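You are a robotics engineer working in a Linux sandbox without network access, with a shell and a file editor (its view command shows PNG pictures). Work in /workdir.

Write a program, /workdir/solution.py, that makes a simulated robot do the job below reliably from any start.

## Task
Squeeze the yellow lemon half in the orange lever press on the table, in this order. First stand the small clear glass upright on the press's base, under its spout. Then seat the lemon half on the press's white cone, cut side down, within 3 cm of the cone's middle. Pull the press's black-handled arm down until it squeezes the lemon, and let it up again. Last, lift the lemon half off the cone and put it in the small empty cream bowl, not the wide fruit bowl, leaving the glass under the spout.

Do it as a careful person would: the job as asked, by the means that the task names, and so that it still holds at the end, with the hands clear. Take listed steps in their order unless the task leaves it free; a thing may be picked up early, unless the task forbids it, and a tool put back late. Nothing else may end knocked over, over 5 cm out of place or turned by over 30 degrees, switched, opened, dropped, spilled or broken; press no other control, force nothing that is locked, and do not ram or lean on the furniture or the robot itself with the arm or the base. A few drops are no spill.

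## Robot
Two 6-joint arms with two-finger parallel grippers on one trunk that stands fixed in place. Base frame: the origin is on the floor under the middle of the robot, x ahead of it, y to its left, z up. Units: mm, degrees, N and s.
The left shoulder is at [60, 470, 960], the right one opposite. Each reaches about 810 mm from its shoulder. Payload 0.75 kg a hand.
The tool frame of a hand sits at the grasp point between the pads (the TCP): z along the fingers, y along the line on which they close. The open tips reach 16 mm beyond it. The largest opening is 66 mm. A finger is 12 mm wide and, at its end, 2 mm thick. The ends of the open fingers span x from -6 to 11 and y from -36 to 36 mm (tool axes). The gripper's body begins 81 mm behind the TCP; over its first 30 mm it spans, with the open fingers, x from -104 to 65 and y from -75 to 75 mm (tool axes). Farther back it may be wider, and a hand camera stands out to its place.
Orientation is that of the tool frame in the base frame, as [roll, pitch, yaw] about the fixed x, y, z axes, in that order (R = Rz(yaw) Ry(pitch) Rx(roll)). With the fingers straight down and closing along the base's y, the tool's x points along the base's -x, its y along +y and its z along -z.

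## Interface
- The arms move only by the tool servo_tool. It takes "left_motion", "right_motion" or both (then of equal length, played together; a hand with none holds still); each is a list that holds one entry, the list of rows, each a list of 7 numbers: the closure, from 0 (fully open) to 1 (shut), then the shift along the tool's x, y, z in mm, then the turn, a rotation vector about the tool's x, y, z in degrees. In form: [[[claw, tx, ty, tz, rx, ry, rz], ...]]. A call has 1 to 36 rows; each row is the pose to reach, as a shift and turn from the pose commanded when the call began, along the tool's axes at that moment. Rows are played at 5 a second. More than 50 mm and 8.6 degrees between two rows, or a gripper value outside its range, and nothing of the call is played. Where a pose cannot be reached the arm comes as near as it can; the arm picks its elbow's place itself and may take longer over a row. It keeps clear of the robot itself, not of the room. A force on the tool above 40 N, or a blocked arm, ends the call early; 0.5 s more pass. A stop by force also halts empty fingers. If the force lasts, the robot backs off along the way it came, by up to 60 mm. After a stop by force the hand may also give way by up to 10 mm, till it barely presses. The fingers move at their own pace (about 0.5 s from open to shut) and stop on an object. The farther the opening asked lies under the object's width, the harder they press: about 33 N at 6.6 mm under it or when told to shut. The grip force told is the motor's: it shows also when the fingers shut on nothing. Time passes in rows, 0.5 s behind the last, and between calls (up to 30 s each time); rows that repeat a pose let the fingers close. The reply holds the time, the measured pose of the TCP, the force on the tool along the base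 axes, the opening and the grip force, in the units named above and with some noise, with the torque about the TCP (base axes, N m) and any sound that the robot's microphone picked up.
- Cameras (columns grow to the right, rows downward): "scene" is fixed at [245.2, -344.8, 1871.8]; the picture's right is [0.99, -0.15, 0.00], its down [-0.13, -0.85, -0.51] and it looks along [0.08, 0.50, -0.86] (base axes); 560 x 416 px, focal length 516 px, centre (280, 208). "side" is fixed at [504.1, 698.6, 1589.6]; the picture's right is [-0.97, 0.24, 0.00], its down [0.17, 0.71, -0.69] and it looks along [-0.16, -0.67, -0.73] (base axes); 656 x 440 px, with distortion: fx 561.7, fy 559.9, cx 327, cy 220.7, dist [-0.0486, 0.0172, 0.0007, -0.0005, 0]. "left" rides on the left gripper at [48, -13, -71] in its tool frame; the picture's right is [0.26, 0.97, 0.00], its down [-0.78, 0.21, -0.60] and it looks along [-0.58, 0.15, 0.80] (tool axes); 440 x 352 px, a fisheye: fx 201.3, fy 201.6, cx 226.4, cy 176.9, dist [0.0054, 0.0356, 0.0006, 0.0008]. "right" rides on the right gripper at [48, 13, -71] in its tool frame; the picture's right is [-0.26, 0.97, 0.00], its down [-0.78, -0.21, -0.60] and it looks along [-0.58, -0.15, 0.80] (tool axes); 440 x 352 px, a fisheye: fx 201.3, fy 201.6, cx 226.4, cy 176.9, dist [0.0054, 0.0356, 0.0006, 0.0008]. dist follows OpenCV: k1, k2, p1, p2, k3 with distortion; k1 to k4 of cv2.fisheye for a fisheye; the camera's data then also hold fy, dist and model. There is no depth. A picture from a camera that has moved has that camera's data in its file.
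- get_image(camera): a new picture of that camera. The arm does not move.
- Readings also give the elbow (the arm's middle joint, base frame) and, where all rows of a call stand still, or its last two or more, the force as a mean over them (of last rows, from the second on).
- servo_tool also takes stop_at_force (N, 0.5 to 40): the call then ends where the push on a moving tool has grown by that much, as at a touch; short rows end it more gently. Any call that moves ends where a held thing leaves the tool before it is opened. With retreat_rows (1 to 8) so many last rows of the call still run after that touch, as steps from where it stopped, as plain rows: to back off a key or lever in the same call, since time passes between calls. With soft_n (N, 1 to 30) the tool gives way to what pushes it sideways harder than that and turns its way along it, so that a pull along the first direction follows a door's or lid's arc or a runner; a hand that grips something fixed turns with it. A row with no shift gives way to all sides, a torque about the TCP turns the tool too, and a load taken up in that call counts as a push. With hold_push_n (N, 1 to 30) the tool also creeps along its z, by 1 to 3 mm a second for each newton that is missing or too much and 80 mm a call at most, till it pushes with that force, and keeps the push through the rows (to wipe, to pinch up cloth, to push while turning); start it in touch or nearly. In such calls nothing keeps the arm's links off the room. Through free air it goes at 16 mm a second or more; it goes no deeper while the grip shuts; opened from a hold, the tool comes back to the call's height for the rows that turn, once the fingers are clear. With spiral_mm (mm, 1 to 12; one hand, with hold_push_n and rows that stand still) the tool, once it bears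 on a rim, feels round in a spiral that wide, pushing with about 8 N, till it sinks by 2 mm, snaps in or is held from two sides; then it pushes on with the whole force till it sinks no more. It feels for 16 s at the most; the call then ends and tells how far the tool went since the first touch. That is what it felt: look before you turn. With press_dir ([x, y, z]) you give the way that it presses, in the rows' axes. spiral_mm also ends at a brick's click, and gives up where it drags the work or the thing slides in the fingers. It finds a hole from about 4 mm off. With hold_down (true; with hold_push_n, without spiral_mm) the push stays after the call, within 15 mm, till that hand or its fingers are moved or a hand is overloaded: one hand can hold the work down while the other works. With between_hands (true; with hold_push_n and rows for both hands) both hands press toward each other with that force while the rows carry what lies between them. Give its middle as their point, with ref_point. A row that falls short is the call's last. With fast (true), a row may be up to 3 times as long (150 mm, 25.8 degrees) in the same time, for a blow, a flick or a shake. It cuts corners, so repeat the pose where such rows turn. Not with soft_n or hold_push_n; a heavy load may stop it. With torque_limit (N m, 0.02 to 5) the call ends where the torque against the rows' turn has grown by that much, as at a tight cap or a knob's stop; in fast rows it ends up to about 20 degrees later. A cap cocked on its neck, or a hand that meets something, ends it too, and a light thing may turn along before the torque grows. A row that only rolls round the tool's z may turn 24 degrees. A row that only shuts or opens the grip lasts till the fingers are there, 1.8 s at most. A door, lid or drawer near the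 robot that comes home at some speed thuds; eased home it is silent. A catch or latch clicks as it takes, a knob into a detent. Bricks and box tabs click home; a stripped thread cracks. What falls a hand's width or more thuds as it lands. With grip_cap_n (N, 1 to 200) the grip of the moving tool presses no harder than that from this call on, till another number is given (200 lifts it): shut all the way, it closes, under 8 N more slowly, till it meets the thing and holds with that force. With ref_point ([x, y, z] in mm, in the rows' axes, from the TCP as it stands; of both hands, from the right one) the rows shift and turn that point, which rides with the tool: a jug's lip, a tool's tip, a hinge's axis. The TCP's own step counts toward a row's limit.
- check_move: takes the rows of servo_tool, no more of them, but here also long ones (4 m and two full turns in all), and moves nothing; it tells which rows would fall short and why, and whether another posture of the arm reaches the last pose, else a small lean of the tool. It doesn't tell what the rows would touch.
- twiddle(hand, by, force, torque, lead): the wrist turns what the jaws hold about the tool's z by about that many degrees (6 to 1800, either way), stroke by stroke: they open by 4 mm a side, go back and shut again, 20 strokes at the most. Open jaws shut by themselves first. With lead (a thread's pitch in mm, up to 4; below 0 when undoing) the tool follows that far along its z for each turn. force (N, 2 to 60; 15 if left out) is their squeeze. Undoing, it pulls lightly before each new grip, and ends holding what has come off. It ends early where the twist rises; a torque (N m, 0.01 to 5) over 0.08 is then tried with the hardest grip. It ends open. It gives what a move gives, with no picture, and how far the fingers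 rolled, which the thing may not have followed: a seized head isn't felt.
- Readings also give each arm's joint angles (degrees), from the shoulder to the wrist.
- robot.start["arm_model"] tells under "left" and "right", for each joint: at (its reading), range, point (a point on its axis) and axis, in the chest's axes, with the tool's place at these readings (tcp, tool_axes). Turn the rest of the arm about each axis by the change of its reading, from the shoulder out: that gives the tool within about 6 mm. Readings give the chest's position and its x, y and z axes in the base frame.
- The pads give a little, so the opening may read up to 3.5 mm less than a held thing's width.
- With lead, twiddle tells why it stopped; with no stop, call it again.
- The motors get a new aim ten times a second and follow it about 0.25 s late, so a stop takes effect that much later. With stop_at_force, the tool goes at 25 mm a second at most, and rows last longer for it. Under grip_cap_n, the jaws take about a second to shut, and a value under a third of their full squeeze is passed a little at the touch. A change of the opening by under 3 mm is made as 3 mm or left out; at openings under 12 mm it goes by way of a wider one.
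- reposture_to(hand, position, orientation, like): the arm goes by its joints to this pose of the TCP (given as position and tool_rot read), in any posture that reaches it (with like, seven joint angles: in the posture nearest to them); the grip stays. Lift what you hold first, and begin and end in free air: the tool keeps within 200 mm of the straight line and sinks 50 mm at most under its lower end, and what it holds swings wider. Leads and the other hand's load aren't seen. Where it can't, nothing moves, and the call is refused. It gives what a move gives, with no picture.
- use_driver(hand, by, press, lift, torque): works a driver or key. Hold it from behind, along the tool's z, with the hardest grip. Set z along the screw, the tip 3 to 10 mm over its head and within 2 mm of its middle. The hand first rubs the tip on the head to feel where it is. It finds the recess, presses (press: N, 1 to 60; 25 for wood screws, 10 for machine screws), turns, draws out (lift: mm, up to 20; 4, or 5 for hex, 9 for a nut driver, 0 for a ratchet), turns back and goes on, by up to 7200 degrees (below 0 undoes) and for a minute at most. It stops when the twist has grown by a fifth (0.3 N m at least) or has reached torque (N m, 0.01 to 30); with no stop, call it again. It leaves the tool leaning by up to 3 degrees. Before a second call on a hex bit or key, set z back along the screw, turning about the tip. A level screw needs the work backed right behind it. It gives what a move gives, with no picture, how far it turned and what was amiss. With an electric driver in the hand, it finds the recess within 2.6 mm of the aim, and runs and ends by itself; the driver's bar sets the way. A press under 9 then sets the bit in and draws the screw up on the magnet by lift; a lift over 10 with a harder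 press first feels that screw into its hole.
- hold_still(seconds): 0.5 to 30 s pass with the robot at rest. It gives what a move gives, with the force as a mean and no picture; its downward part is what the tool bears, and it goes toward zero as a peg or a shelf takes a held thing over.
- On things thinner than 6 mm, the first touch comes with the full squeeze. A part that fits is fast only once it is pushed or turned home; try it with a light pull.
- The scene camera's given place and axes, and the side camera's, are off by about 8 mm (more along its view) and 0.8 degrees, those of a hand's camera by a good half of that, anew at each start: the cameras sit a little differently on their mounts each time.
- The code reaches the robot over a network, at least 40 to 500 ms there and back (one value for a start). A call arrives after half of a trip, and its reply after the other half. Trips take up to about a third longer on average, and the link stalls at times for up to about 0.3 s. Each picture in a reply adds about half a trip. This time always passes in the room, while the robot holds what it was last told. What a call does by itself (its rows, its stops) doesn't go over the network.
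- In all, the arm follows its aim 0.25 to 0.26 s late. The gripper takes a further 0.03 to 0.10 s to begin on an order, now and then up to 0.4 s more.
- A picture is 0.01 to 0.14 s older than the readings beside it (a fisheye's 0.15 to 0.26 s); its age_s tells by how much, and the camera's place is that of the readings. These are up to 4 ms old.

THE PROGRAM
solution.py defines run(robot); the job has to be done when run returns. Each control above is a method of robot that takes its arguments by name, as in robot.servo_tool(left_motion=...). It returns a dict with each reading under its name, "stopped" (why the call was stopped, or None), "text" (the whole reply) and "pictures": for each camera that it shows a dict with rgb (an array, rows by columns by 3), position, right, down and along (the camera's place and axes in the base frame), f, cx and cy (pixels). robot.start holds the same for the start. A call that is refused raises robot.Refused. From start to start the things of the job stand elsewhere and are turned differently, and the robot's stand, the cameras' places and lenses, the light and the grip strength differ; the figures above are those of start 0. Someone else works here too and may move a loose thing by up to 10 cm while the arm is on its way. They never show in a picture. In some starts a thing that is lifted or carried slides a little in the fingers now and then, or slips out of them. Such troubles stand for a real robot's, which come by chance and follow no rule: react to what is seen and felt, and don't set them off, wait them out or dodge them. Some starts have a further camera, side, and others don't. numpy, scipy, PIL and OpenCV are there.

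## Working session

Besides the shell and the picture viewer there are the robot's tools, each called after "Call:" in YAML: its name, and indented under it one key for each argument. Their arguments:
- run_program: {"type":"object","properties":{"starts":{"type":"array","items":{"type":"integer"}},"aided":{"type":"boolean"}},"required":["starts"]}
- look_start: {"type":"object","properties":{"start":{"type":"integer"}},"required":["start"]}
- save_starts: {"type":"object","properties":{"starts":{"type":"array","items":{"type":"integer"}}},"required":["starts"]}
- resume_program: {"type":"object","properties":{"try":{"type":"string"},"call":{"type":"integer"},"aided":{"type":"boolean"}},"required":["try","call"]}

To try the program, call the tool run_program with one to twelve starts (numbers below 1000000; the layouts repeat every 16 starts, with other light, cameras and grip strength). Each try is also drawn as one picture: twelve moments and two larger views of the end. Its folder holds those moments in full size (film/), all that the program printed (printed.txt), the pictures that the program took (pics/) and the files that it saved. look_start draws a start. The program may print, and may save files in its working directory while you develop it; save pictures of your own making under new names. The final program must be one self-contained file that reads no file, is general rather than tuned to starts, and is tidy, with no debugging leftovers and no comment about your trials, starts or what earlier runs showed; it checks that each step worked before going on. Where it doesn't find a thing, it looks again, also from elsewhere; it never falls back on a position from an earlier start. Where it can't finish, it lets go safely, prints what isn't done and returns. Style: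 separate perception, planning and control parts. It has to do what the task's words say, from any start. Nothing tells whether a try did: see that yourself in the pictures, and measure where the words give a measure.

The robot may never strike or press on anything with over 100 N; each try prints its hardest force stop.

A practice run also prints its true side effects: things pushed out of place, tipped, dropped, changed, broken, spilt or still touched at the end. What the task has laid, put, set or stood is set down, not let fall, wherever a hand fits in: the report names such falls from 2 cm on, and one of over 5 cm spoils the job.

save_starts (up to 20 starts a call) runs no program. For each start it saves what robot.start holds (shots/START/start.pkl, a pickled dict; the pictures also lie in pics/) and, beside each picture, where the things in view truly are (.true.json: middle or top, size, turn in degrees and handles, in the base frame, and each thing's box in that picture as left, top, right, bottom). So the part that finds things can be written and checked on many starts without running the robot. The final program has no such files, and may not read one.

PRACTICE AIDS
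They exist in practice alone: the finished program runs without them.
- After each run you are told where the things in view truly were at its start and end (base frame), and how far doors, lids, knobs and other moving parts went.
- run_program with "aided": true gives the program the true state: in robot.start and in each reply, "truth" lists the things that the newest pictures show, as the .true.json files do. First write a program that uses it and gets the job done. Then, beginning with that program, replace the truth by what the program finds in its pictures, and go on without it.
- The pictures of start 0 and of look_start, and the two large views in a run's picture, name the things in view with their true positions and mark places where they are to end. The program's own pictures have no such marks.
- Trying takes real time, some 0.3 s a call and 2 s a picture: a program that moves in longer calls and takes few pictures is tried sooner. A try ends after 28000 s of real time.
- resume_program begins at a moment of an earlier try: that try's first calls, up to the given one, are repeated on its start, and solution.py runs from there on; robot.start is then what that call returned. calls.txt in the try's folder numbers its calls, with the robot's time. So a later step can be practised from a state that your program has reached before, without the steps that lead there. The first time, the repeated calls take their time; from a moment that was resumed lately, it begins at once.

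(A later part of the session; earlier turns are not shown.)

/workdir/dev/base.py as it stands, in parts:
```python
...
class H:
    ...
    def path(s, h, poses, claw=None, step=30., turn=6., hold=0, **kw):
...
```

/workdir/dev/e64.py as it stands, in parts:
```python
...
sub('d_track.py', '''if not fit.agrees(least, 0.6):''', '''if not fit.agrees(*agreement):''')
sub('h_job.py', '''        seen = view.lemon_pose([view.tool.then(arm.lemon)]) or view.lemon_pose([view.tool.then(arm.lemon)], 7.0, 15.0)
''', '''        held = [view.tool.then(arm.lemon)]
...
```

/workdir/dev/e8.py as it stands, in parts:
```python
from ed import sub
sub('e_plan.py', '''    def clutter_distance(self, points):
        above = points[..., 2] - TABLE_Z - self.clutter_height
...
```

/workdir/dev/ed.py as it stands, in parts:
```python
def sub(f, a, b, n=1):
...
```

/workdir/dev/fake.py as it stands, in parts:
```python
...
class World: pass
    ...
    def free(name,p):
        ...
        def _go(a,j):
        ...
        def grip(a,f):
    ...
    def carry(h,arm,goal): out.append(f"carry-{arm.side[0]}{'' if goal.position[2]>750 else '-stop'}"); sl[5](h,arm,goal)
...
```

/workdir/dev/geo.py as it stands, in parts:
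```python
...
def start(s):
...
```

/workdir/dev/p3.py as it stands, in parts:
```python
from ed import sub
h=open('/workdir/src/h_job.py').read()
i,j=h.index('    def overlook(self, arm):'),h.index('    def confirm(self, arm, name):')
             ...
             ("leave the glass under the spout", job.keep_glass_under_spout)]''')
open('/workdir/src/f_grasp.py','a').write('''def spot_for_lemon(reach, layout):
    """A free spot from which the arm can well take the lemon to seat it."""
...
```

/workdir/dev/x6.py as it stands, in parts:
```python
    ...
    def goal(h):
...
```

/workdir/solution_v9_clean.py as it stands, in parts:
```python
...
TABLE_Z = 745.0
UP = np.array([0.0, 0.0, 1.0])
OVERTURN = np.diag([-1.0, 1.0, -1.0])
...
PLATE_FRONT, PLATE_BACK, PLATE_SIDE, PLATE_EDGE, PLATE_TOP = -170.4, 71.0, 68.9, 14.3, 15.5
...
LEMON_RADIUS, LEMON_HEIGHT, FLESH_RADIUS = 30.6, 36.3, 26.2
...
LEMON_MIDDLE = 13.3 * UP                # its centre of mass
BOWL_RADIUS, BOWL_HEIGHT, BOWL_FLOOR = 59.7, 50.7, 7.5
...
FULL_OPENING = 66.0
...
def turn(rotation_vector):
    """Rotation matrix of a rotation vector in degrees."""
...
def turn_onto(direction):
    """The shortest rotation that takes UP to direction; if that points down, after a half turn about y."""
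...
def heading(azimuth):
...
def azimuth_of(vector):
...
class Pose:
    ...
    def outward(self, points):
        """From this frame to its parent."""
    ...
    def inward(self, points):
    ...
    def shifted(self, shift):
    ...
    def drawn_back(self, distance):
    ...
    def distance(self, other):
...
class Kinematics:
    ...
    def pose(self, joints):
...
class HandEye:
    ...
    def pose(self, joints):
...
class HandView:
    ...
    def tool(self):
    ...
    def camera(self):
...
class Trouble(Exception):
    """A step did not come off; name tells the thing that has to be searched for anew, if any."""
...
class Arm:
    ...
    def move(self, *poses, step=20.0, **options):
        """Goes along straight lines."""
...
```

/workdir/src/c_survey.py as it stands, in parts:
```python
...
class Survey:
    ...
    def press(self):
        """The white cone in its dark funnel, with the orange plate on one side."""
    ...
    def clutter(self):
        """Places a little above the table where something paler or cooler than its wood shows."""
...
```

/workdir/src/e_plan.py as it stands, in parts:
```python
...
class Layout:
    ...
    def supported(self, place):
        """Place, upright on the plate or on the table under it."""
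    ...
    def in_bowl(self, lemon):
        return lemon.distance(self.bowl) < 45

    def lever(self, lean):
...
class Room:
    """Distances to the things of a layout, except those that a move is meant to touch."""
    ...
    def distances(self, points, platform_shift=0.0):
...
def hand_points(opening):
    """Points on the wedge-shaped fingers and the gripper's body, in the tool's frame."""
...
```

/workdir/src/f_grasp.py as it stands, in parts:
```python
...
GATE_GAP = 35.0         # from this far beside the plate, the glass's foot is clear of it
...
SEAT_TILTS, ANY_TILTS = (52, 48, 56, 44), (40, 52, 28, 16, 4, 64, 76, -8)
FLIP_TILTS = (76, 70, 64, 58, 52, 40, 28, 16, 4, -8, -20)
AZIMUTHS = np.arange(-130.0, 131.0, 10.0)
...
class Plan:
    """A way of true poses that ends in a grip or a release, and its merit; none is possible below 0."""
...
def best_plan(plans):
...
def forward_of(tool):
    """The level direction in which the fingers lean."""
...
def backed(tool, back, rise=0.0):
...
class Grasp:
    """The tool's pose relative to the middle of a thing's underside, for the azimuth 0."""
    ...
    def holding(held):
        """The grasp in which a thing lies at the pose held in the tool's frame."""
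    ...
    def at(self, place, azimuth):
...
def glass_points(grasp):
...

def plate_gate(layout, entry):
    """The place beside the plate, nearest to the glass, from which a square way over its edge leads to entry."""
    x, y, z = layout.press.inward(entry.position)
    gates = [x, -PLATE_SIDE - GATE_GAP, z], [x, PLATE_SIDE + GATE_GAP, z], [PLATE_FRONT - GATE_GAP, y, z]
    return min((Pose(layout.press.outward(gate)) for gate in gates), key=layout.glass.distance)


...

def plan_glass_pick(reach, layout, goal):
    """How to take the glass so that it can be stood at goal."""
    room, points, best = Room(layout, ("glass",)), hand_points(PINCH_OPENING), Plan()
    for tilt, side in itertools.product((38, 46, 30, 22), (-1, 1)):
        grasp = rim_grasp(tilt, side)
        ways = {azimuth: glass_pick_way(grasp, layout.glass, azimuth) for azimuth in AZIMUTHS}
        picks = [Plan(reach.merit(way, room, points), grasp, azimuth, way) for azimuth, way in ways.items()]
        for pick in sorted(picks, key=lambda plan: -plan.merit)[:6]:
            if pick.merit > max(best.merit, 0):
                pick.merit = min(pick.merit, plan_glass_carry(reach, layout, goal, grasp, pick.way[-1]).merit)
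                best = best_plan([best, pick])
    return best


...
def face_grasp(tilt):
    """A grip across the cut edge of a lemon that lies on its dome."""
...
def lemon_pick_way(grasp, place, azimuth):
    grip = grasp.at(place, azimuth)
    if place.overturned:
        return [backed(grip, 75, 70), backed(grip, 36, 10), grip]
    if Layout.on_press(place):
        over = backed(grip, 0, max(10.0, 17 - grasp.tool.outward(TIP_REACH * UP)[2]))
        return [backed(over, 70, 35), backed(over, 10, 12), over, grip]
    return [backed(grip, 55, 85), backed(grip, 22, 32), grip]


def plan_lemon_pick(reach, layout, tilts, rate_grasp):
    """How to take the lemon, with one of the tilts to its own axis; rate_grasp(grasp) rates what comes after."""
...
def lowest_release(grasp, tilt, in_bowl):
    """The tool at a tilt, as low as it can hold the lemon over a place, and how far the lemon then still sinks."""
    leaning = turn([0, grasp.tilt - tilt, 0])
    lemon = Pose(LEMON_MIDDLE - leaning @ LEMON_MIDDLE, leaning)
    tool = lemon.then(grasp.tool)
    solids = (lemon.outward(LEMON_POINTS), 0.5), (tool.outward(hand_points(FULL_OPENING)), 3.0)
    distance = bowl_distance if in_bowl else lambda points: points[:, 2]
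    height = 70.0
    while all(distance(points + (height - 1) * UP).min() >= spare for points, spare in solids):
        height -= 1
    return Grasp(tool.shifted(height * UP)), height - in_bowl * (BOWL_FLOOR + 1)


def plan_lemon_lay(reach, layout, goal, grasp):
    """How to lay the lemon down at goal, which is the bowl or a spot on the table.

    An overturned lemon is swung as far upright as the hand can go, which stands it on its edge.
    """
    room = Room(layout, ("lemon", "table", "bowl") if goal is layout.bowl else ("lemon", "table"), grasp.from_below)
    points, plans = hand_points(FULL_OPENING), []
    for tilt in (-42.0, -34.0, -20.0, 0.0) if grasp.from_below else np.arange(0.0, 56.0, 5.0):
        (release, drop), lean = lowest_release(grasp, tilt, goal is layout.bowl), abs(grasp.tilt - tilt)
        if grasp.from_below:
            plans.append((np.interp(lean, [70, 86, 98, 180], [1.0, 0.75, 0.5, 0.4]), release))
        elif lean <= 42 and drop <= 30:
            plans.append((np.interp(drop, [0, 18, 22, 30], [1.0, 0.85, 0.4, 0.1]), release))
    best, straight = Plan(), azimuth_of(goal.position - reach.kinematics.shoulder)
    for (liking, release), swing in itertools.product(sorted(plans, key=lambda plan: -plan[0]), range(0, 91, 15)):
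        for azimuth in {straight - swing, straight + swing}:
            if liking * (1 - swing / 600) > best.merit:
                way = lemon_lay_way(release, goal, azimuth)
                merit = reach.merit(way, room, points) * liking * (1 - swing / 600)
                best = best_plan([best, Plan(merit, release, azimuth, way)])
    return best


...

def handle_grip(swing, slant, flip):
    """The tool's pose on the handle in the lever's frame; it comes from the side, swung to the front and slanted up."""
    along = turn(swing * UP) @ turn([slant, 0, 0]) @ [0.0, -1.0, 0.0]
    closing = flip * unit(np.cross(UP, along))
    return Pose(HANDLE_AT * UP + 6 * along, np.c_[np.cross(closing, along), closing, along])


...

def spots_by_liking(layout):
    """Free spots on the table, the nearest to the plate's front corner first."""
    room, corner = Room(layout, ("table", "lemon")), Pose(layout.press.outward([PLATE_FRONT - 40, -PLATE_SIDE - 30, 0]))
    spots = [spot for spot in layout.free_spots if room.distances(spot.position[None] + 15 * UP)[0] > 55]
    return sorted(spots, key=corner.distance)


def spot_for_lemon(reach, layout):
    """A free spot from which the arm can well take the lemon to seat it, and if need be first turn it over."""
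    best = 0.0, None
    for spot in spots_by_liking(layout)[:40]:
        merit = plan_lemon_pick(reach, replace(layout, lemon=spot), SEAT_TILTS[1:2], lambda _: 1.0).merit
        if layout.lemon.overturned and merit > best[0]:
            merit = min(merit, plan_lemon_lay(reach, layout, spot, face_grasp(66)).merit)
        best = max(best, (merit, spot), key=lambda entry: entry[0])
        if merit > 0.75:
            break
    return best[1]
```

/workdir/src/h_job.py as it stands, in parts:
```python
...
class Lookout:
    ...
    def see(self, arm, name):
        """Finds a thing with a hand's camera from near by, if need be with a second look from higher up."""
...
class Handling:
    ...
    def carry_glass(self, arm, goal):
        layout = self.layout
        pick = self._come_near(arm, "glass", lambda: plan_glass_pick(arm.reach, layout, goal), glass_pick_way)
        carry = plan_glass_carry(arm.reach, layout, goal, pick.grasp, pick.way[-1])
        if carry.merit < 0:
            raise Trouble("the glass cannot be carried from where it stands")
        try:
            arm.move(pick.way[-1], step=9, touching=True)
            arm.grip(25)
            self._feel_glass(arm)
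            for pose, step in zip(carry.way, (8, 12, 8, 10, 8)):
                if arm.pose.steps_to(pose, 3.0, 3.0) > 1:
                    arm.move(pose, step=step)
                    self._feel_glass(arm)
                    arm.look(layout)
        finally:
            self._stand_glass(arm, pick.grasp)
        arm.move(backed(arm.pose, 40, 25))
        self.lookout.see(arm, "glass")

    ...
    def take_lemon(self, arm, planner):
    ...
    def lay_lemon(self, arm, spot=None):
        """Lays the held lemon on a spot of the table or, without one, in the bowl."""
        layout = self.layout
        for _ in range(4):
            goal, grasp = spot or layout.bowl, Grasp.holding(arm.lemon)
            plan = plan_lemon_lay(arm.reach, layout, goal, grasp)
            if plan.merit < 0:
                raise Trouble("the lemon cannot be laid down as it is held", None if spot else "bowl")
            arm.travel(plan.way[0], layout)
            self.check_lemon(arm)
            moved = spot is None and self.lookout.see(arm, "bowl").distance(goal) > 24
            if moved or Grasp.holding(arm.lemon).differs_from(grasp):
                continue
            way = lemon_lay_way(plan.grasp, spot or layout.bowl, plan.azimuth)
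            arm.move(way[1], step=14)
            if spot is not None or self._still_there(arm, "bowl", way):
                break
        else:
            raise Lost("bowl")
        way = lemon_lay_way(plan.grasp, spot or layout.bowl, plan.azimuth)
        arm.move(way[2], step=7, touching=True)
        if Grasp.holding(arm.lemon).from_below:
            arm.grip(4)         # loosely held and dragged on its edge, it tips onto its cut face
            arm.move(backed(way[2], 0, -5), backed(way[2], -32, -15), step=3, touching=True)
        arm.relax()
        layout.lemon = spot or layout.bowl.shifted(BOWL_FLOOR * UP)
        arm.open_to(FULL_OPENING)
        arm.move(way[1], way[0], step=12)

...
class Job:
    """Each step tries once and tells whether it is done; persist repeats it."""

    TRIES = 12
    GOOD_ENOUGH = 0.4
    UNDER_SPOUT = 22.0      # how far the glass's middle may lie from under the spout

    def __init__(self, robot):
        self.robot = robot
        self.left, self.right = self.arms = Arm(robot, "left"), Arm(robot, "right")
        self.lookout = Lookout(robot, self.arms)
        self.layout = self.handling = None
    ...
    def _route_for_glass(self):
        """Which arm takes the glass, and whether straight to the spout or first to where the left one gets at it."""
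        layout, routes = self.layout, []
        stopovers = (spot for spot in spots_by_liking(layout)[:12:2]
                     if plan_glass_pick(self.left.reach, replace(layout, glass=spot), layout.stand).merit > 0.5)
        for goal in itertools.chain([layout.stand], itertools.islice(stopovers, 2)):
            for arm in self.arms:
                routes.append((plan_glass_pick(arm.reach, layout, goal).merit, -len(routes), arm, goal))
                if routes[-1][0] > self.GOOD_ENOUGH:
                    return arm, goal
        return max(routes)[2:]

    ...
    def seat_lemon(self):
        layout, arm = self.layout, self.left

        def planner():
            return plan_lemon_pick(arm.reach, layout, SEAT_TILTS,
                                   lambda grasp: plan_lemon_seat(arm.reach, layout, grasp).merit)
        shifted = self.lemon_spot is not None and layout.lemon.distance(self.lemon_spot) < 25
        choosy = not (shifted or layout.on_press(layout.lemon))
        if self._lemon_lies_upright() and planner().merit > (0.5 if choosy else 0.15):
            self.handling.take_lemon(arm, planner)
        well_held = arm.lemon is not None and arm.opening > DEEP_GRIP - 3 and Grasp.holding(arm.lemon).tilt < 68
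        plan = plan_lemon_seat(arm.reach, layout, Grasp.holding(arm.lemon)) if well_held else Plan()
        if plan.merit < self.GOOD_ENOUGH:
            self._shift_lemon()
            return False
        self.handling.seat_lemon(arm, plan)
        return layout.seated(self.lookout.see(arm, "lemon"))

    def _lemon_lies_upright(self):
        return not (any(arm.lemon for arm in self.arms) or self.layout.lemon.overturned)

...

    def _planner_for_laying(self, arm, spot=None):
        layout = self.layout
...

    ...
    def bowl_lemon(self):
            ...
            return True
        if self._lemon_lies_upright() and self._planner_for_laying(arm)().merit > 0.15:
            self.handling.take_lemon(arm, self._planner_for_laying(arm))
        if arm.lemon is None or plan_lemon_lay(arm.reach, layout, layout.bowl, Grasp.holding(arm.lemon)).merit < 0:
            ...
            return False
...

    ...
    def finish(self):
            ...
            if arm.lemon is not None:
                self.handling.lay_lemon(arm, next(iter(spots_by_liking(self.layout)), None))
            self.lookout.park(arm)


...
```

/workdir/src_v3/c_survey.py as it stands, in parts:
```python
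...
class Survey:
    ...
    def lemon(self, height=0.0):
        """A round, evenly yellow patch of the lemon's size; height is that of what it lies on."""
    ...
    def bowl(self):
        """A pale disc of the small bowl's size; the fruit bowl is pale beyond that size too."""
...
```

```bash
cd /workdir/dev; cat > e2.py <<'EOF'
from ed import sub
import re
s=open('/workdir/src/f_grasp.py').read()
a=s.index('def plate_gate('); b=s.index('def plan_glass_pick(')
s=s[:a]+'''def glass_gates(layout, goal):
    """Places from which the glass may go straight to goal, each with how well it is liked.

    A glass that slips out over the plate's edge tips, so it had best cross that edge once and square-on.
    """
    if goal.position[2] < TABLE_Z + 5:
        return [(goal, 1.0)]
    x, y, z = layout.press.inward(goal.position)
    gates = [x, -PLATE_SIDE - GATE_GAP, z], [x, PLATE_SIDE + GATE_GAP, z], [PLATE_FRONT - GATE_GAP, y, z]
    square = min((Pose(layout.press.outward(gate)) for gate in gates), key=layout.glass.distance)
    on_plate = layout.glass.position[2] > TABLE_Z + 5
    return [(goal if on_plate else square, 1.0), (Pose(layout.press.outward([x - 42, y, z])), 0.8)]


def glass_carry_way(grasp, start, gate, goal, azimuth, lift):
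    """From start low over the table to the gate, lower still from there on, and last down onto goal."""
    lifted = start.shifted((TABLE_Z + lift + grasp.tool.position[2] - start.position[2]) * UP)
    stops = (gate, TABLE_Z + lift - goal.position[2]), (gate, 15), (goal, 15), (goal, 0)
    return [lifted] + [grasp.at(place.shifted(rise * UP), azimuth) for place, rise in stops]


def plan_glass_carry(reach, layout, goal, grasp, start):
    room = Room(layout, ("glass", "table", "plate"))
    points = np.r_[hand_points(4.0), glass_points(grasp)]
    first, best = azimuth_of(forward_of(start)), Plan()
    for azimuth in sorted(AZIMUTHS[np.abs(AZIMUTHS - first) < 75], key=lambda azimuth: abs(azimuth - first)):
        standing = grasp.at(goal, azimuth)
        ending = min(reach.merit([standing, standing.drawn_back(60)], room, hand_points(16.0)),
                     reach.merit([standing.shifted(15 * UP)], room, points))
        for (gate, liking), lift in itertools.product(glass_gates(layout, goal), (33.0, 54.0)):
            liking *= (1 - abs(azimuth - first) / 900) * (1 - (lift - 33) / 150)
            if ending > 0 and ending * liking > best.merit:
                way = glass_carry_way(grasp, start, gate, goal, azimuth, lift)
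                merit = min(ending, reach.merit(way, room, points)) * liking
                best = best_plan([best, Plan(merit, grasp, azimuth, way)])
    return best


'''+s[b:]
open('/workdir/src/f_grasp.py','w').write(s)
sub('h_job.py','zip(carry.way, (8, 12, 8, 10, 8))','zip(carry.way, (8, 12, 8, 10))')
EOF
python3 e2.py; rm e2.py; export OMP_NUM_THREADS=1; python3 t71.py $(seq 0 15)
```

```text
0 glass@[ -72. -198.] l 0.55 t46 s1 az0>0 gate [-117. -104.   33.] [5.8s]
1 glass@[ -59. -134.] l 0.55 t46 s1 az20>20 gate [-117. -104.   33.] [4.0s]
2 glass@[-133. -150.] l 0.55 t46 s1 az10>10 gate [-117. -104.   33.] [4.4s]
3 glass@[-123. -127.] l 0.55 t46 s1 az30>30 gate [-117. -104.   33.] [4.0s]
4 glass@[-101. -147.] l 0.55 t46 s1 az0>0 gate [-117. -104.   33.] [4.2s]
5 glass@[ -77. -163.] l 0.55 t46 s1 az0>0 gate [-117. -104.   33.] [4.0s]
6 glass@[ -28. -239.] r 0.55 t46 s-1 az-10>-10 gate [-117. -104.   33.] [2.6s]
7 glass@[ -82. -171.] l 0.55 t46 s1 az30>30 gate [-117. -104.   33.] [4.0s]
8 glass@[ -99. -173.] l 0.55 t46 s-1 az-20>-20 gate [-117. -104.   33.] [6.6s]
9 glass@[ -67. -201.] l 0.54 t46 s1 az-20>0 gate [-117. -104.   33.] [5.7s]
10 glass@[-147. -211.] l 0.54 t46 s1 az-10>10 gate [-117. -104.   33.] [10.2s]
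11 glass@[ -53. -221.] l 0.10 t46 s1 az-30>40 gate [-159.    0.   54.] r 0.20 t38 s1 az10>70 gate [-159.    0.   54.] [14.0s]
12 glass@[ -73. -183.] l 0.39 t46 s-1 az-50>20 gate [-159.    0.   33.] r 0.37 t46 s-1 az-40>30 gate [-159.    0.   33.] [16.4s]
13 glass@[ -77. -150.] l 0.55 t46 s1 az20>20 gate [-117. -104.   33.] [3.8s]
14 glass@[-150. -194.] l 0.55 t46 s1 az10>10 gate [-117. -104.   33.] [6.5s]
15 glass@[ -53. -215.] l 0.55 t46 s1 az0>0 gate [-117. -104.   33.] [9.1s]
```

```bash
cd /workdir/dev; cat > e2.py <<'EOF'
from ed import sub
sub('f_grasp.py', "[x - 42, y, z])), 0.8)]", "[x - 42, y, z])), 0.85)]")
s=open('/workdir/src/f_grasp.py').read()
a=s.index('def plan_lemon_lay('); b=s.index('def handle_grip(')
s=s[:a]+'''def rated_releases(grasp, in_bowl):
    """The ways to hold the lemon when letting go, the best liked first.

    Over the table, an overturned lemon is swung as far upright as the hand can go, which stands it on its edge.
    """
    righting, rated = grasp.from_below and not in_bowl, []
    for tilt in (-42.0, -34.0, -26.0) if righting else np.arange(0.0, 56.0, 5.0):
        (release, drop), lean = lowest_release(grasp, tilt, in_bowl), abs(grasp.tilt - tilt)
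        if righting:
            rated.append((np.interp(lean, [68, 80, 90, 180], [1.0, 0.8, 0.35, 0.25]), release))
        elif min(lean, abs(180 - lean)) <= 42 and drop <= 30:
            rated.append((np.interp(drop, [0, 18, 22, 30], [1.0, 0.85, 0.4, 0.1]), release))
    return sorted(rated, key=lambda entry: -entry[0])


def plan_lemon_lay(reach, layout, goal, grasp):
    """How to lay the lemon down at goal, which is the bowl or a spot on the table."""
    in_bowl = goal is layout.bowl
    righting = grasp.from_below and not in_bowl
    room, points = Room(layout, ("lemon", "table") + ("bowl",) * in_bowl, righting), hand_points(FULL_OPENING)
    best, straight = Plan(), azimuth_of(goal.position - reach.kinematics.shoulder)
    for (liking, release), swing in itertools.product(rated_releases(grasp, in_bowl), range(0, 136, 15)):
        for azimuth in {straight - swing, straight + swing}:
            if liking * (1 - swing / 600) > best.merit and (righting or swing <= 90):
                way = lemon_lay_way(release, goal, azimuth, in_bowl)
                merit = reach.merit(way, room, points) * liking * (1 - swing / 600)
                best = best_plan([best, Plan(merit, release, azimuth, way)])
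    return best


def lemon_lay_way(release, goal, azimuth, in_bowl):
    """To the bowl it begins on one side, where the lemon does not hide the bowl from the camera."""
    down = release.at(goal, azimuth)
    first = backed(down, 45, 125).shifted(95 * heading(azimuth - 90)) if in_bowl else backed(down, 0, 90)
    return [first, backed(down, 0, 65), down]


'''+s[b:]
a=s.index('def spot_for_lemon(')
s=s[:a]+'''def best_spot(spots, rate):
    """The first of the spots that rates well, or else the best one; None if none will do."""
    best = 0.0, None
    for spot in spots:
        best = max(best, (rate(spot), spot), key=lambda entry: entry[0])
        if best[0] > 0.75:
            break
    return best[1]


def spot_for_lemon(reach, layout):
    """A free spot from which the arm can well take the lemon to seat it."""
    return best_spot(spots_by_liking(layout, layout.free_spots)[:40], lambda spot: plan_lemon_pick(
        reach, replace(layout, lemon=spot), SEAT_TILTS[1:2], lambda _: 1.0).merit)


def spot_for_righting(reach, layout):
    """A spot where the arm has room to swing an overturned lemon upright, and to take it anew if it rolls back."""
    def rate(spot):
        merit = plan_lemon_lay(reach, layout, spot, face_grasp(FLIP_TILTS[2])).merit
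        rolled_back = replace(layout, lemon=Pose(spot.position + LEMON_HEIGHT * UP, OVERTURN))
        return merit if merit < 0.3 else merit * np.interp(
            plan_lemon_pick(reach, rolled_back, FLIP_TILTS[3:4], lambda _: 1.0).merit, [0, 0.8], [0.6, 1.0])
    return best_spot(spots_by_liking(layout, layout.inner_spots or layout.free_spots), rate)
'''
open('/workdir/src/f_grasp.py','w').write(s)
sub('f_grasp.py', '''def spots_by_liking(layout):
    """Free spots on the table, the nearest to the plate's front corner first."""
''','''def spots_by_liking(layout, spots):
    """Those of the spots that are clear of the job's things, the nearest to the plate's front corner first."""
''')
sub('f_grasp.py', '''    spots = [spot for spot in layout.free_spots if room.distances(spot.position[None] + 15 * UP)[0] > 55]
    return sorted(spots, key=corner.distance)
''','''    return sorted((spot for spot in spots if room.distances(spot.position[None] + 15 * UP)[0] > 55),
                  key=corner.distance)
''')
sub('f_grasp.py', '''    return Grasp(tool.shifted(height * UP)), height - in_bowl * (BOWL_FLOOR + 1)
''','''    at_rest = in_bowl * (BOWL_FLOOR + 1) + lemon.overturned * (LEMON_HEIGHT - 2 * LEMON_MIDDLE[2])
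    return Grasp(tool.shifted(height * UP)), height - at_rest
''')
sub('h_job.py','spots_by_liking(layout)[:12:2]','spots_by_liking(layout, layout.free_spots)[:12:2]')
sub('h_job.py','''                self.handling.lay_lemon(arm, next(iter(spots_by_liking(self.layout)), None))
''','''                self.handling.lay_lemon(arm, self._spot_for(arm))
''')
sub('h_job.py','''            way = lemon_lay_way(plan.grasp, spot or layout.bowl, plan.azimuth)
            arm.move(way[1], step=14)
''','''            way = lemon_lay_way(plan.grasp, spot or layout.bowl, plan.azimuth, spot is None)
            arm.move(way[1], step=14)
''')
sub('h_job.py','''        way = lemon_lay_way(plan.grasp, spot or layout.bowl, plan.azimuth)
        arm.move(way[2], step=7, touching=True)
        if Grasp.holding(arm.lemon).from_below:
''','''        way = lemon_lay_way(plan.grasp, spot or layout.bowl, plan.azimuth, spot is None)
        arm.move(way[2], step=7, touching=True)
        if spot is not None and Grasp.holding(arm.lemon).from_below:
''')
s=open('/workdir/src/h_job.py').read()
a=s.index('    def _lemon_lies_upright('); b=s.index('    def _planner_for_laying(')
s=s[:a]+'''    def _holders(self):
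        return [arm for arm in self.arms if arm.lemon is not None]

    def _spot_for(self, arm):
        """Where this hand is to lay the lemon: to turn it over, or else for the left hand to take it well."""
        overturned = self.layout.lemon.overturned if arm.lemon is None else Grasp.holding(arm.lemon).from_below
        return spot_for_righting(arm.reach, self.layout) if overturned else spot_for_lemon(self.left.reach, self.layout)

    def _shift_lemon(self):
        """Lays the lemon, cut side down, on a free spot."""
        best = -np.inf, None, None
        for arm in self._holders() or self.arms:
            spot = self._spot_for(arm)
            if spot is not None:
                merit = 1.0 if arm.lemon is not None else self._planner_for_laying(arm, spot)().merit
                best = max(best, (merit, arm, spot), key=lambda entry: entry[0])
            if best[0] > 0.6:
                break
        _, arm, spot = best
        if spot is None:
            raise Trouble("there is no free spot for the lemon", "lemon")
        if arm.lemon is None:
            self.handling.take_lemon(arm, self._planner_for_laying(arm, spot))
        self.lemon_spot = None if Grasp.holding(arm.lemon).from_below else spot
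        self.handling.lay_lemon(arm, spot)
        self.lookout.see(arm, "lemon")

'''+s[b:]
open('/workdir/src/h_job.py','w').write(s)
sub('h_job.py','''        if self._lemon_lies_upright() and planner().merit > (0.5 if choosy else 0.15):
''','''        if not (self._holders() or layout.lemon.overturned) and planner().merit > (0.5 if choosy else 0.15):
''')
sub('h_job.py','''        if self._lemon_lies_upright() and self._planner_for_laying(arm)().merit > 0.15:
''','''        if not self._holders() and self._planner_for_laying(arm)().merit > 0.15:
''')
sub('h_job.py','TRIES = 12','TRIES = 20')
EOF
python3 e2.py; rm e2.py; python3 lint.py; cat fake.py; cat sab.py | head -3
```

```text
unused ['_', 'run']
# ideal dry run of the Job's decisions, with one thing moved
from t13 import *
import copy, traceback, os
from dataclasses import replace
UP=M.UP; RAD=dict(glass=33,lemon=31,bowl=60)
class Robot:
    class Refused(Exception): pass
class World: pass
def dry(s,which,seed,verbose=False):
    st,T,_=setup(s); W=World(); W.T=T; rng=np.random.default_rng(seed); out=[]; W.minc=99; W.where=''; W.moved=None; W.held=None; W.n=0
    sv=M.Survey(M.Camera(st['pictures']['scene'])); shift=T.press.position-sv.press().position
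    lk=M.Lookout(None,[]); lk.layout=T; lk._note_table(sv,shift); clutter=T.clutter.copy(); spots=list(T.free_spots)
    def free(name,p):
        ring=p+(RAD[name]+3)*M.heading_ring(24)+10*UP
        if not sv._read(sv.table,ring-shift).all(): return False
        if M.Room(T,('table','platform',name)).distances(ring).min()<4: return False
        for o in RAD:
            if o!=name and np.linalg.norm((getattr(T,o).position-p)[:2])<RAD[o]+RAD[name]+6: return False
        return np.linalg.norm(clutter-p[:2],axis=1).min()>RAD[name]
    def mover(arm):
        if which.startswith('slide'):
            if W.moved is None and W.held and W.held[0]=='lemon' and W.step==('seat_lemon' if which=='slide' else 'bowl_lemon') and traceback.extract_stack()[-3].name=='travel':
                a=rng.choice([-1,1])*rng.uniform(7,22); W.moved=(np.array([a,0]),np.zeros(2))
                W.held=('lemon',arm,M.Pose(np.array([0,0,10.]),M.turn([0,a,0])).then(M.Pose(np.array([0,0,-10.]))).then(W.held[2])); arm._go(arm.joints)
            return
        if W.moved is not None or which is None or (W.held and W.held[0]==which): return
        p=getattr(T,which).position
        if np.linalg.norm(arm.pose.position-p)<(215 if which!='lemon' else 175) and W.step==dict(glass='stand_glass',lemon='seat_lemon',bowl='bowl_lemon')[which]:
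            for _ in range(200):
                q=p+rng.uniform(50,100)*M.heading(rng.uniform(0,360))
                if free(which,q): setattr(T,which,M.Pose(q)); W.moved=(p.copy(),q); return
            W.moved=(p,p)
    class View:
        sees_press=True
        def __init__(v,arm): v.tool=arm.pose; v.camera=None
        def locate(v,name,place,spread,strict=False): t=getattr(T,name); return t if t.distance(place)<3*spread else None
        def search(v,name,place): t=getattr(T,name); return t if t.distance(place)<150 else None
        def lemon_pose(v,g,*a,**k): return T.lemon
        def lemon_on_press(v): return T.lemon if T.on_press(T.lemon) and not W.held else None
        def cone_top(v): return T.cone.position
    class Sv:
        def __init__(v,*a): v.camera=sv.camera
        def press(v): return T.press
        def candidates(v,name): return [M.Pose(np.r_[getattr(T,name).position[:2],745.])]
        def lemons(v,h): return [T.lemon]
    class Arm(M.Arm):
        def _go(a,j):
            a.joints=j; a.read=a.aim=a.kinematics.pose(j)
            if W.held and W.held[1] is a: setattr(T,W.held[0],a.pose.then(W.held[2]))
        def follow(a,path,touching=False,**k):
            if a.kinematics.margin(path[-1])<-8: raise M.Trouble('a pose is out of reach')
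            who=[f.name for f in traceback.extract_stack()][-4:-1]; W.n+=1
            ign=('table','lemon','cone','bowl','funnel')+(('lever',) if W.step=='squeeze_lemon' else ())+(('glass',) if W.step=='stand_glass' and 'travel' not in who else ())
            c=a.reach.clearances(path,M.Room(T,ign),M.hand_points(a.opening))[0].min()
            if c<W.minc: W.minc=c; W.where=W.step+':'+'.'.join(who)
            a._go(path[-1]); mover(a)
        def ease_to(a,p): a._go(a.reach.joints(p))
        def nod(a,r): a._go(a.reach.joints(a.pose.shifted(r*UP)))
        def relax(a): pass
        def open_to(a,o):
            a.closure=1-o/66; a.opening=o; a.lemon=None; a.gripping=False
            if W.held and W.held[1] is a:
                n=W.held[0]; p=getattr(T,n); W.held=None
                if n=='lemon' and T.on_press(p): T.lemon=T.cone
                elif n=='lemon' and T.in_bowl(p): T.lemon=T.bowl.shifted(7.5*UP)
                else: setattr(T,n,T.supported(p))
        def grip(a,f):
            a.closure=1; a.gripping=True
            if W.held: return
            for n,o,h,r in (('lemon',57,15,25),('glass',7,82,40)):
                if np.linalg.norm(getattr(T,n).position+h*UP-a.pose.position)<r: W.held=(n,a,a.pose.inverse().then(getattr(T,n))); a.opening=o; return
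            a.opening=19.7 if a.pose.position[2]>1100 else 0
        def look(a,layout): a.eye.fixed_at=a.joints; return View(a)
    def note(self,*a): self.layout.clutter=clutter; self.layout.free_spots=spots
    def pr(*a): out.append(' '.join(map(str,a)))
    saved={k:getattr(M,k) for k in ('Arm','Survey')}; sl=(M.Lookout._note_table,M.Lookout._fixed_surveys,M.Handling._stroke,M.Job.persist,M.Job._shift_lemon,M.Handling.carry_glass)
    def persist(j,step):
        old=getattr(W,'step',None); W.step=step.__name__
        try: sl[3](j,step)
        finally: W.step=old or 'end'
    def shift_lemon(j): out.append('shift'); sl[4](j)
    def carry(h,arm,goal): out.append(f"carry-{arm.side[0]}{'' if goal.position[2]>750 else '-stop'}"); sl[5](h,arm,goal)
    M.Arm=Arm; M.Survey=Sv; M.print=pr; M.Lookout._note_table=note; M.Lookout._fixed_surveys=lambda self:iter([Sv()]); M.Handling._stroke=lambda *a:True
    M.Job.persist=persist; M.Job._shift_lemon=shift_lemon; M.Handling.carry_glass=carry
    rb=Robot(); rb.start=st; t=time.time()
    try: M.run(rb)
    finally:
        for k,v in saved.items(): setattr(M,k,v)
        M.Lookout._note_table,M.Lookout._fixed_surveys,M.Handling._stroke,M.Job.persist,M.Job._shift_lemon,M.Handling.carry_glass=sl
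    ok=T.in_bowl(T.lemon) and T.glass.distance(T.stand)<20 and not any('Not done' in o for o in out)
    short=[]
    for o in out:
        if 'otherwise' in o: continue
        if not short or short[-1]!=o: short.append(o)
    print('ok  ' if ok else 'FAIL',s,which,seed,W.moved and (W.moved[0][:2],W.moved[1][:2]),f'n{W.n} c{W.minc:.0f}',W.where if W.minc<4 else '',short[:7],f'{time.time()-t:.0f}s',flush=True)
if __name__=='__main__':
    which=sys.argv[1].split(','); seeds=eval(sys.argv[2])
    for seed in seeds:
        for s in map(int,sys.argv[3:]):
            for w in which: dry(s,w,seed*100+s)
# development only: drops the lemon once during a carry, to practise the recovery
_travel = Arm.travel; _DROPS = []
def _travel2(self, goal, layout):
```

```bash
cd /workdir/dev; python3 - <<'EOF'
s=open('fake.py').read()
s=s.replace("clutter=T.clutter.copy(); spots=list(T.free_spots)","clutter=T.clutter.copy(); spots=list(T.free_spots); inner=list(T.inner_spots)")
s=s.replace("self.layout.free_spots=spots","self.layout.free_spots=spots; self.layout.inner_spots=inner")
s=s.replace("""    def mover(arm):
""","""    def tumble(p,lo,hi):
        for k in range(400):
            q=np.r_[p[:2],745.]+rng.uniform(lo,hi+k/3)*M.heading(rng.uniform(0,360))
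            if free('lemon',q): break
        A=M.turn(rng.choice([12,12,24])*M.heading(rng.uniform(0,360)))@M.OVERTURN
        T.lemon=M.Pose(q+35*UP,M.turn_onto(A[:,2])); return q
    def mover(arm,path=None):
        if which.startswith('drop'):
            if W.moved is None and W.held and W.held[0]=='lemon' and W.step==('seat_lemon' if which=='drop' else 'bowl_lemon') and traceback.extract_stack()[-3].name=='travel':
                arm._go(path[rng.integers(len(path))]); p=T.lemon.position.copy(); W.held=None; arm.opening=0; W.moved=(p,tumble(p,0,90)); raise M.Trouble('slip')
            return
""")
s=s.replace("a._go(path[-1]); mover(a)","a._go(path[-1]); mover(a,path)")
s=s.replace("""                else: setattr(T,n,T.supported(p))""","""                elif n=='lemon' and p.lean>84: out.append(f'back{p.lean:.0f}'); tumble(p.position,20,50)
                else: (n=='lemon' and p.lean>45 and out.append(f'righted{p.lean:.0f}')); setattr(T,n,T.supported(p))""")
s=s.replace("""                if np.linalg.norm(getattr(T,n).position+h*UP-a.pose.position)<r""","""                if np.linalg.norm(getattr(T,n).outward(h*UP)-a.pose.position)<r""")
s=s.replace("short[:7]","short[:12]").replace("if not short or short[-1]!=o: short.append(o)","if not short or short[-1]!=o: short.append(o[-45:])")
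open('fake.py','w').write(s)
EOF
export OMP_NUM_THREADS=1; (timeout 560 python3 fake.py drop "[1]" $(seq 0 15) > /tmp/f1.txt 2>&1 &) ; timeout 560 python3 fake.py drop2 "[1]" $(seq 0 15) > /tmp/f2.txt 2>&1; sleep 15; cat /tmp/f1.txt /tmp/f2.txt | cut -c1-260
```

```text
ok   0 drop 100 (array([359., -49.]), array([363., -50.])) n50 c2 seat_lemon:_shift_lemon.lay_lemon.move ['carry-l', 'shift', 'seat_lemon: slip', 'shift', 'righted80'] 46s
ok   1 drop 101 (array([291.,   9.]), array([298., -23.])) n58 c8  ['carry-l', 'seat_lemon: slip', 'shift', 'righted74', 'shift'] 54s
ok   2 drop 102 (array([399., 117.]), array([388.,  93.])) n47 c3 seat_lemon:_shift_lemon.lay_lemon.move ['carry-l', 'seat_lemon: slip', 'shift', 'righted68'] 32s
ok   3 drop 103 (array([356., 112.]), array([338.,  54.])) n50 c-3 seat_lemon:_shift_lemon.lay_lemon.move ['carry-l', 'seat_lemon: slip', 'shift', 'righted80'] 41s
ok   4 drop 104 (array([420.,  74.]), array([439., -23.])) n50 c7  ['carry-l', 'seat_lemon: slip', 'shift', 'righted74'] 39s
ok   5 drop 105 (array([357., -91.]), array([431., -40.])) n47 c7  ['carry-l', 'seat_lemon: slip', 'shift', 'righted80'] 33s
ok   6 drop 106 (array([392., -18.]), array([456., -75.])) n51 c8  ['carry-r', 'seat_lemon: slip', 'shift', 'righted62'] 36s
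ok   7 drop 107 (array([283.,  86.]), array([277.,  89.])) n56 c2 seat_lemon:_shift_lemon.take_lemon.move ['carry-l', 'shift', 'seat_lemon: slip', 'shift', 'back110', 'shift', 'righted80'] 76s
ok   8 drop 108 (array([332., -29.]), array([374.,   9.])) n47 c8  ['carry-l', 'seat_lemon: slip', 'shift', 'righted68'] 36s
ok   9 drop 109 (array([344.,  49.]), array([344., -27.])) n50 c7  ['carry-l', 'seat_lemon: slip', 'shift', 'righted80'] 42s
ok   10 drop 110 (array([427., 136.]), array([386., 130.])) n47 c7  ['carry-l', 'seat_lemon: slip', 'shift', 'righted62'] 36s
ok   11 drop 111 (array([378.,  13.]), array([384., -46.])) n56 c8  ['carry-l-stop', 'carry-l', 'seat_lemon: slip', 'shift', 'righted68'] 57s
ok   0 drop2 100 (array([325., 181.]), array([254., 238.])) n46 c7  ['carry-l', 'shift', 'bowl_lemon: slip'] 41s
FAIL 1 drop2 101 (array([469., 191.]), array([471., 271.])) n56 c8  ['carry-l', 'bowl_lemon: slip', 'shift', '_lemon: the left hand cannot get at the lemon', 'shift', '_lemon: the left hand cannot get at the lemon', 'shift', '_lemon: the left hand cannot get a
ok   2 drop2 102 (array([527., 190.]), array([588., 257.])) n60 c8  ['carry-l', 'bowl_lemon: slip', 'back145', 'back162'] 72s
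ok   3 drop2 103 (array([450., 190.]), array([470., 247.])) n71 c3 bowl_lemon:take_lemon._come_near.move ['carry-l', 'bowl_lemon: slip', 'back145', 'back162', 'back160'] 83s
ok   4 drop2 104 (array([360., 186.]), array([428., 217.])) n38 c7  ['carry-l', 'bowl_lemon: slip'] 29s
```

```bash
cd /workdir/dev; pkill -f fake.py; cat > e2.py <<'EOF'
from ed import sub
sub('e_plan.py', "        return lemon.distance(self.bowl) < 45\n", "        return np.linalg.norm((lemon.position - self.bowl.position)[:2]) < 45\n")
sub('f_grasp.py', '''        return [backed(grip, 75, 70), backed(grip, 36, 10), grip]
''', '''        near = backed(grip.drawn_back(32), 8)
        return [backed(near, 35, 60), near, grip]
''')
sub('f_grasp.py', '''                merit = reach.merit(way, room, points) * liking * (1 - swing / 600)
''', '''                merit = reach.merit(way + righting * tipping_way(way[-1]), room, points) * liking * (1 - swing / 600)
''')
sub('f_grasp.py', '''def handle_grip(''', '''def tipping_way(down):
    """Loosely held and pressed down and on like this, a lemon that stands on its edge tips onto its cut face."""
    return [backed(down, 0, -5), backed(down, -32, -15)]


def handle_grip(''')
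sub('h_job.py', '''            arm.grip(4)         # loosely held and dragged on its edge, it tips onto its cut face
            arm.move(backed(way[2], 0, -5), backed(way[2], -32, -15), step=3, touching=True)
''', '''            arm.grip(4)
            arm.move(*tipping_way(way[2]), step=3, touching=True)
''')
EOF
python3 e2.py; rm e2.py; python3 lint.py
export OMP_NUM_THREADS=1; (timeout 570 python3 fake.py drop "[1]" 3 0 2 7 12 13 14 15 > /tmp/f1.txt 2>&1 &) ; timeout 570 python3 fake.py drop2 "[1]" $(seq 1 15) > /tmp/f2.txt 2>&1; cat /tmp/f1.txt /tmp/f2.txt | cut -c1-260
```

```text
unused ['_', 'run']
FAIL 3 drop 103 (array([356., 112.]), array([338.,  54.])) n39 c8  ['carry-l', 'seat_lemon: slip', 'shift', 'righted80', "ly sequence by non-int of type 'numpy.bool')."] 31s
FAIL 0 drop 100 None n11 c7  ['carry-l', 'shift', "ly sequence by non-int of type 'numpy.bool')."] 15s
FAIL 2 drop 102 (array([399., 117.]), array([388.,  93.])) n39 c8  ['carry-l', 'seat_lemon: slip', 'shift', 'righted68', "ly sequence by non-int of type 'numpy.bool')."] 27s
FAIL 7 drop 107 None n11 c8  ['carry-l', 'shift', "ly sequence by non-int of type 'numpy.bool')."] 12s
FAIL 12 drop 112 (array([349., -11.]), array([372., -83.])) n39 c8  ['carry-l', 'seat_lemon: slip', 'shift', 'righted68', "ly sequence by non-int of type 'numpy.bool')."] 30s
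FAIL 13 drop 113 (array([284.,  53.]), array([292.,  63.])) n42 c8  ['carry-l', 'seat_lemon: slip', 'shift', 'righted68', "ly sequence by non-int of type 'numpy.bool')."] 32s
FAIL 14 drop 114 (array([317., 166.]), array([305., 172.])) n42 c8  ['carry-l', 'seat_lemon: slip', 'shift', 'righted74', "ly sequence by non-int of type 'numpy.bool')."] 25s
FAIL 15 drop 115 (array([343., 126.]), array([291., 111.])) n48 c7  ['carry-l', 'seat_lemon: slip', 'shift', 'back86', 'shift', 'righted74', "ly sequence by non-int of type 'numpy.bool')."] 64s
FAIL 1 drop2 101 None n22 c8  ['carry-l', "ly sequence by non-int of type 'numpy.bool')."] 14s
FAIL 2 drop2 102 None n22 c8  ['carry-l', "ly sequence by non-int of type 'numpy.bool')."] 16s
FAIL 3 drop2 103 None n22 c8  ['carry-l', "ly sequence by non-int of type 'numpy.bool')."] 12s
FAIL 4 drop2 104 None n22 c7  ['carry-l', "ly sequence by non-int of type 'numpy.bool')."] 11s
FAIL 5 drop2 105 None n22 c7  ['carry-l', "ly sequence by non-int of type 'numpy.bool')."] 9s
FAIL 6 drop2 106 None n25 c8  ['carry-r', "ly sequence by non-int of type 'numpy.bool')."] 8s
FAIL 7 drop2 107 None n11 c8  ['carry-l', 'shift', "ly sequence by non-int of type 'numpy.bool')."] 12s
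FAIL 8 drop2 108 None n22 c8  ['carry-l', "ly sequence by non-int of type 'numpy.bool')."] 16s
FAIL 9 drop2 109 None n22 c7  ['carry-l', "ly sequence by non-int of type 'numpy.bool')."] 14s
FAIL 10 drop2 110 None n22 c7  ['carry-l', "ly sequence by non-int of type 'numpy.bool')."] 16s
FAIL 11 drop2 111 None n31 c8  ['carry-l-stop', 'carry-l', "ly sequence by non-int of type 'numpy.bool')."] 33s
FAIL 12 drop2 112 None n22 c8  ['carry-l', "ly sequence by non-int of type 'numpy.bool')."] 20s
FAIL 13 drop2 113 None n22 c8  ['carry-l', "ly sequence by non-int of type 'numpy.bool')."] 11s
FAIL 14 drop2 114 None n22 c8  ['carry-l', "ly sequence by non-int of type 'numpy.bool')."] 13s
FAIL 15 drop2 115 None n22 c7  ['carry-l', "ly sequence by non-int of type 'numpy.bool')."] 22s
```

```bash
cd /workdir/dev; cat > e2.py <<'EOF'
from ed import sub
sub('f_grasp.py', '''                merit = reach.merit(way + righting * tipping_way(way[-1]), room, points) * liking * (1 - swing / 600)
''', '''                poses = way + tipping_way(way[-1]) if righting else way
                merit = reach.merit(poses, room, points) * liking * (1 - swing / 600)
''')
sub('f_grasp.py', '''    room, points = Room(layout, ("lemon", "table") + ("bowl",) * in_bowl, righting), hand_points(FULL_OPENING)
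    best, straight = Plan(), azimuth_of(goal.position - reach.kinematics.shoulder)
''', '''    room = Room(layout, ("lemon", "table", "bowl") if in_bowl else ("lemon", "table"), wary=righting)
    points, best, straight = hand_points(FULL_OPENING), Plan(), azimuth_of(goal.position - reach.kinematics.shoulder)
''')
EOF
python3 e2.py; rm e2.py; python3 lint.py
export OMP_NUM_THREADS=1; (python3 fake.py drop "[1,2]" $(seq 0 15) > /tmp/f1.txt 2>&1 &) ; python3 fake.py drop2 "[1,2]" $(seq 0 15) > /tmp/f2.txt 2>&1; while pgrep -f "fake.py drop" >/dev/null; do sleep 5; done; cat /tmp/f1.txt /tmp/f2.txt | sed 's/array//g; s/_lemon//g' | cut -c1-200
```

```text
unused ['_', 'run']
Still running in the background as job /tmp/bash_jobs.1000/54f2645d3046 (pid 11944).
```

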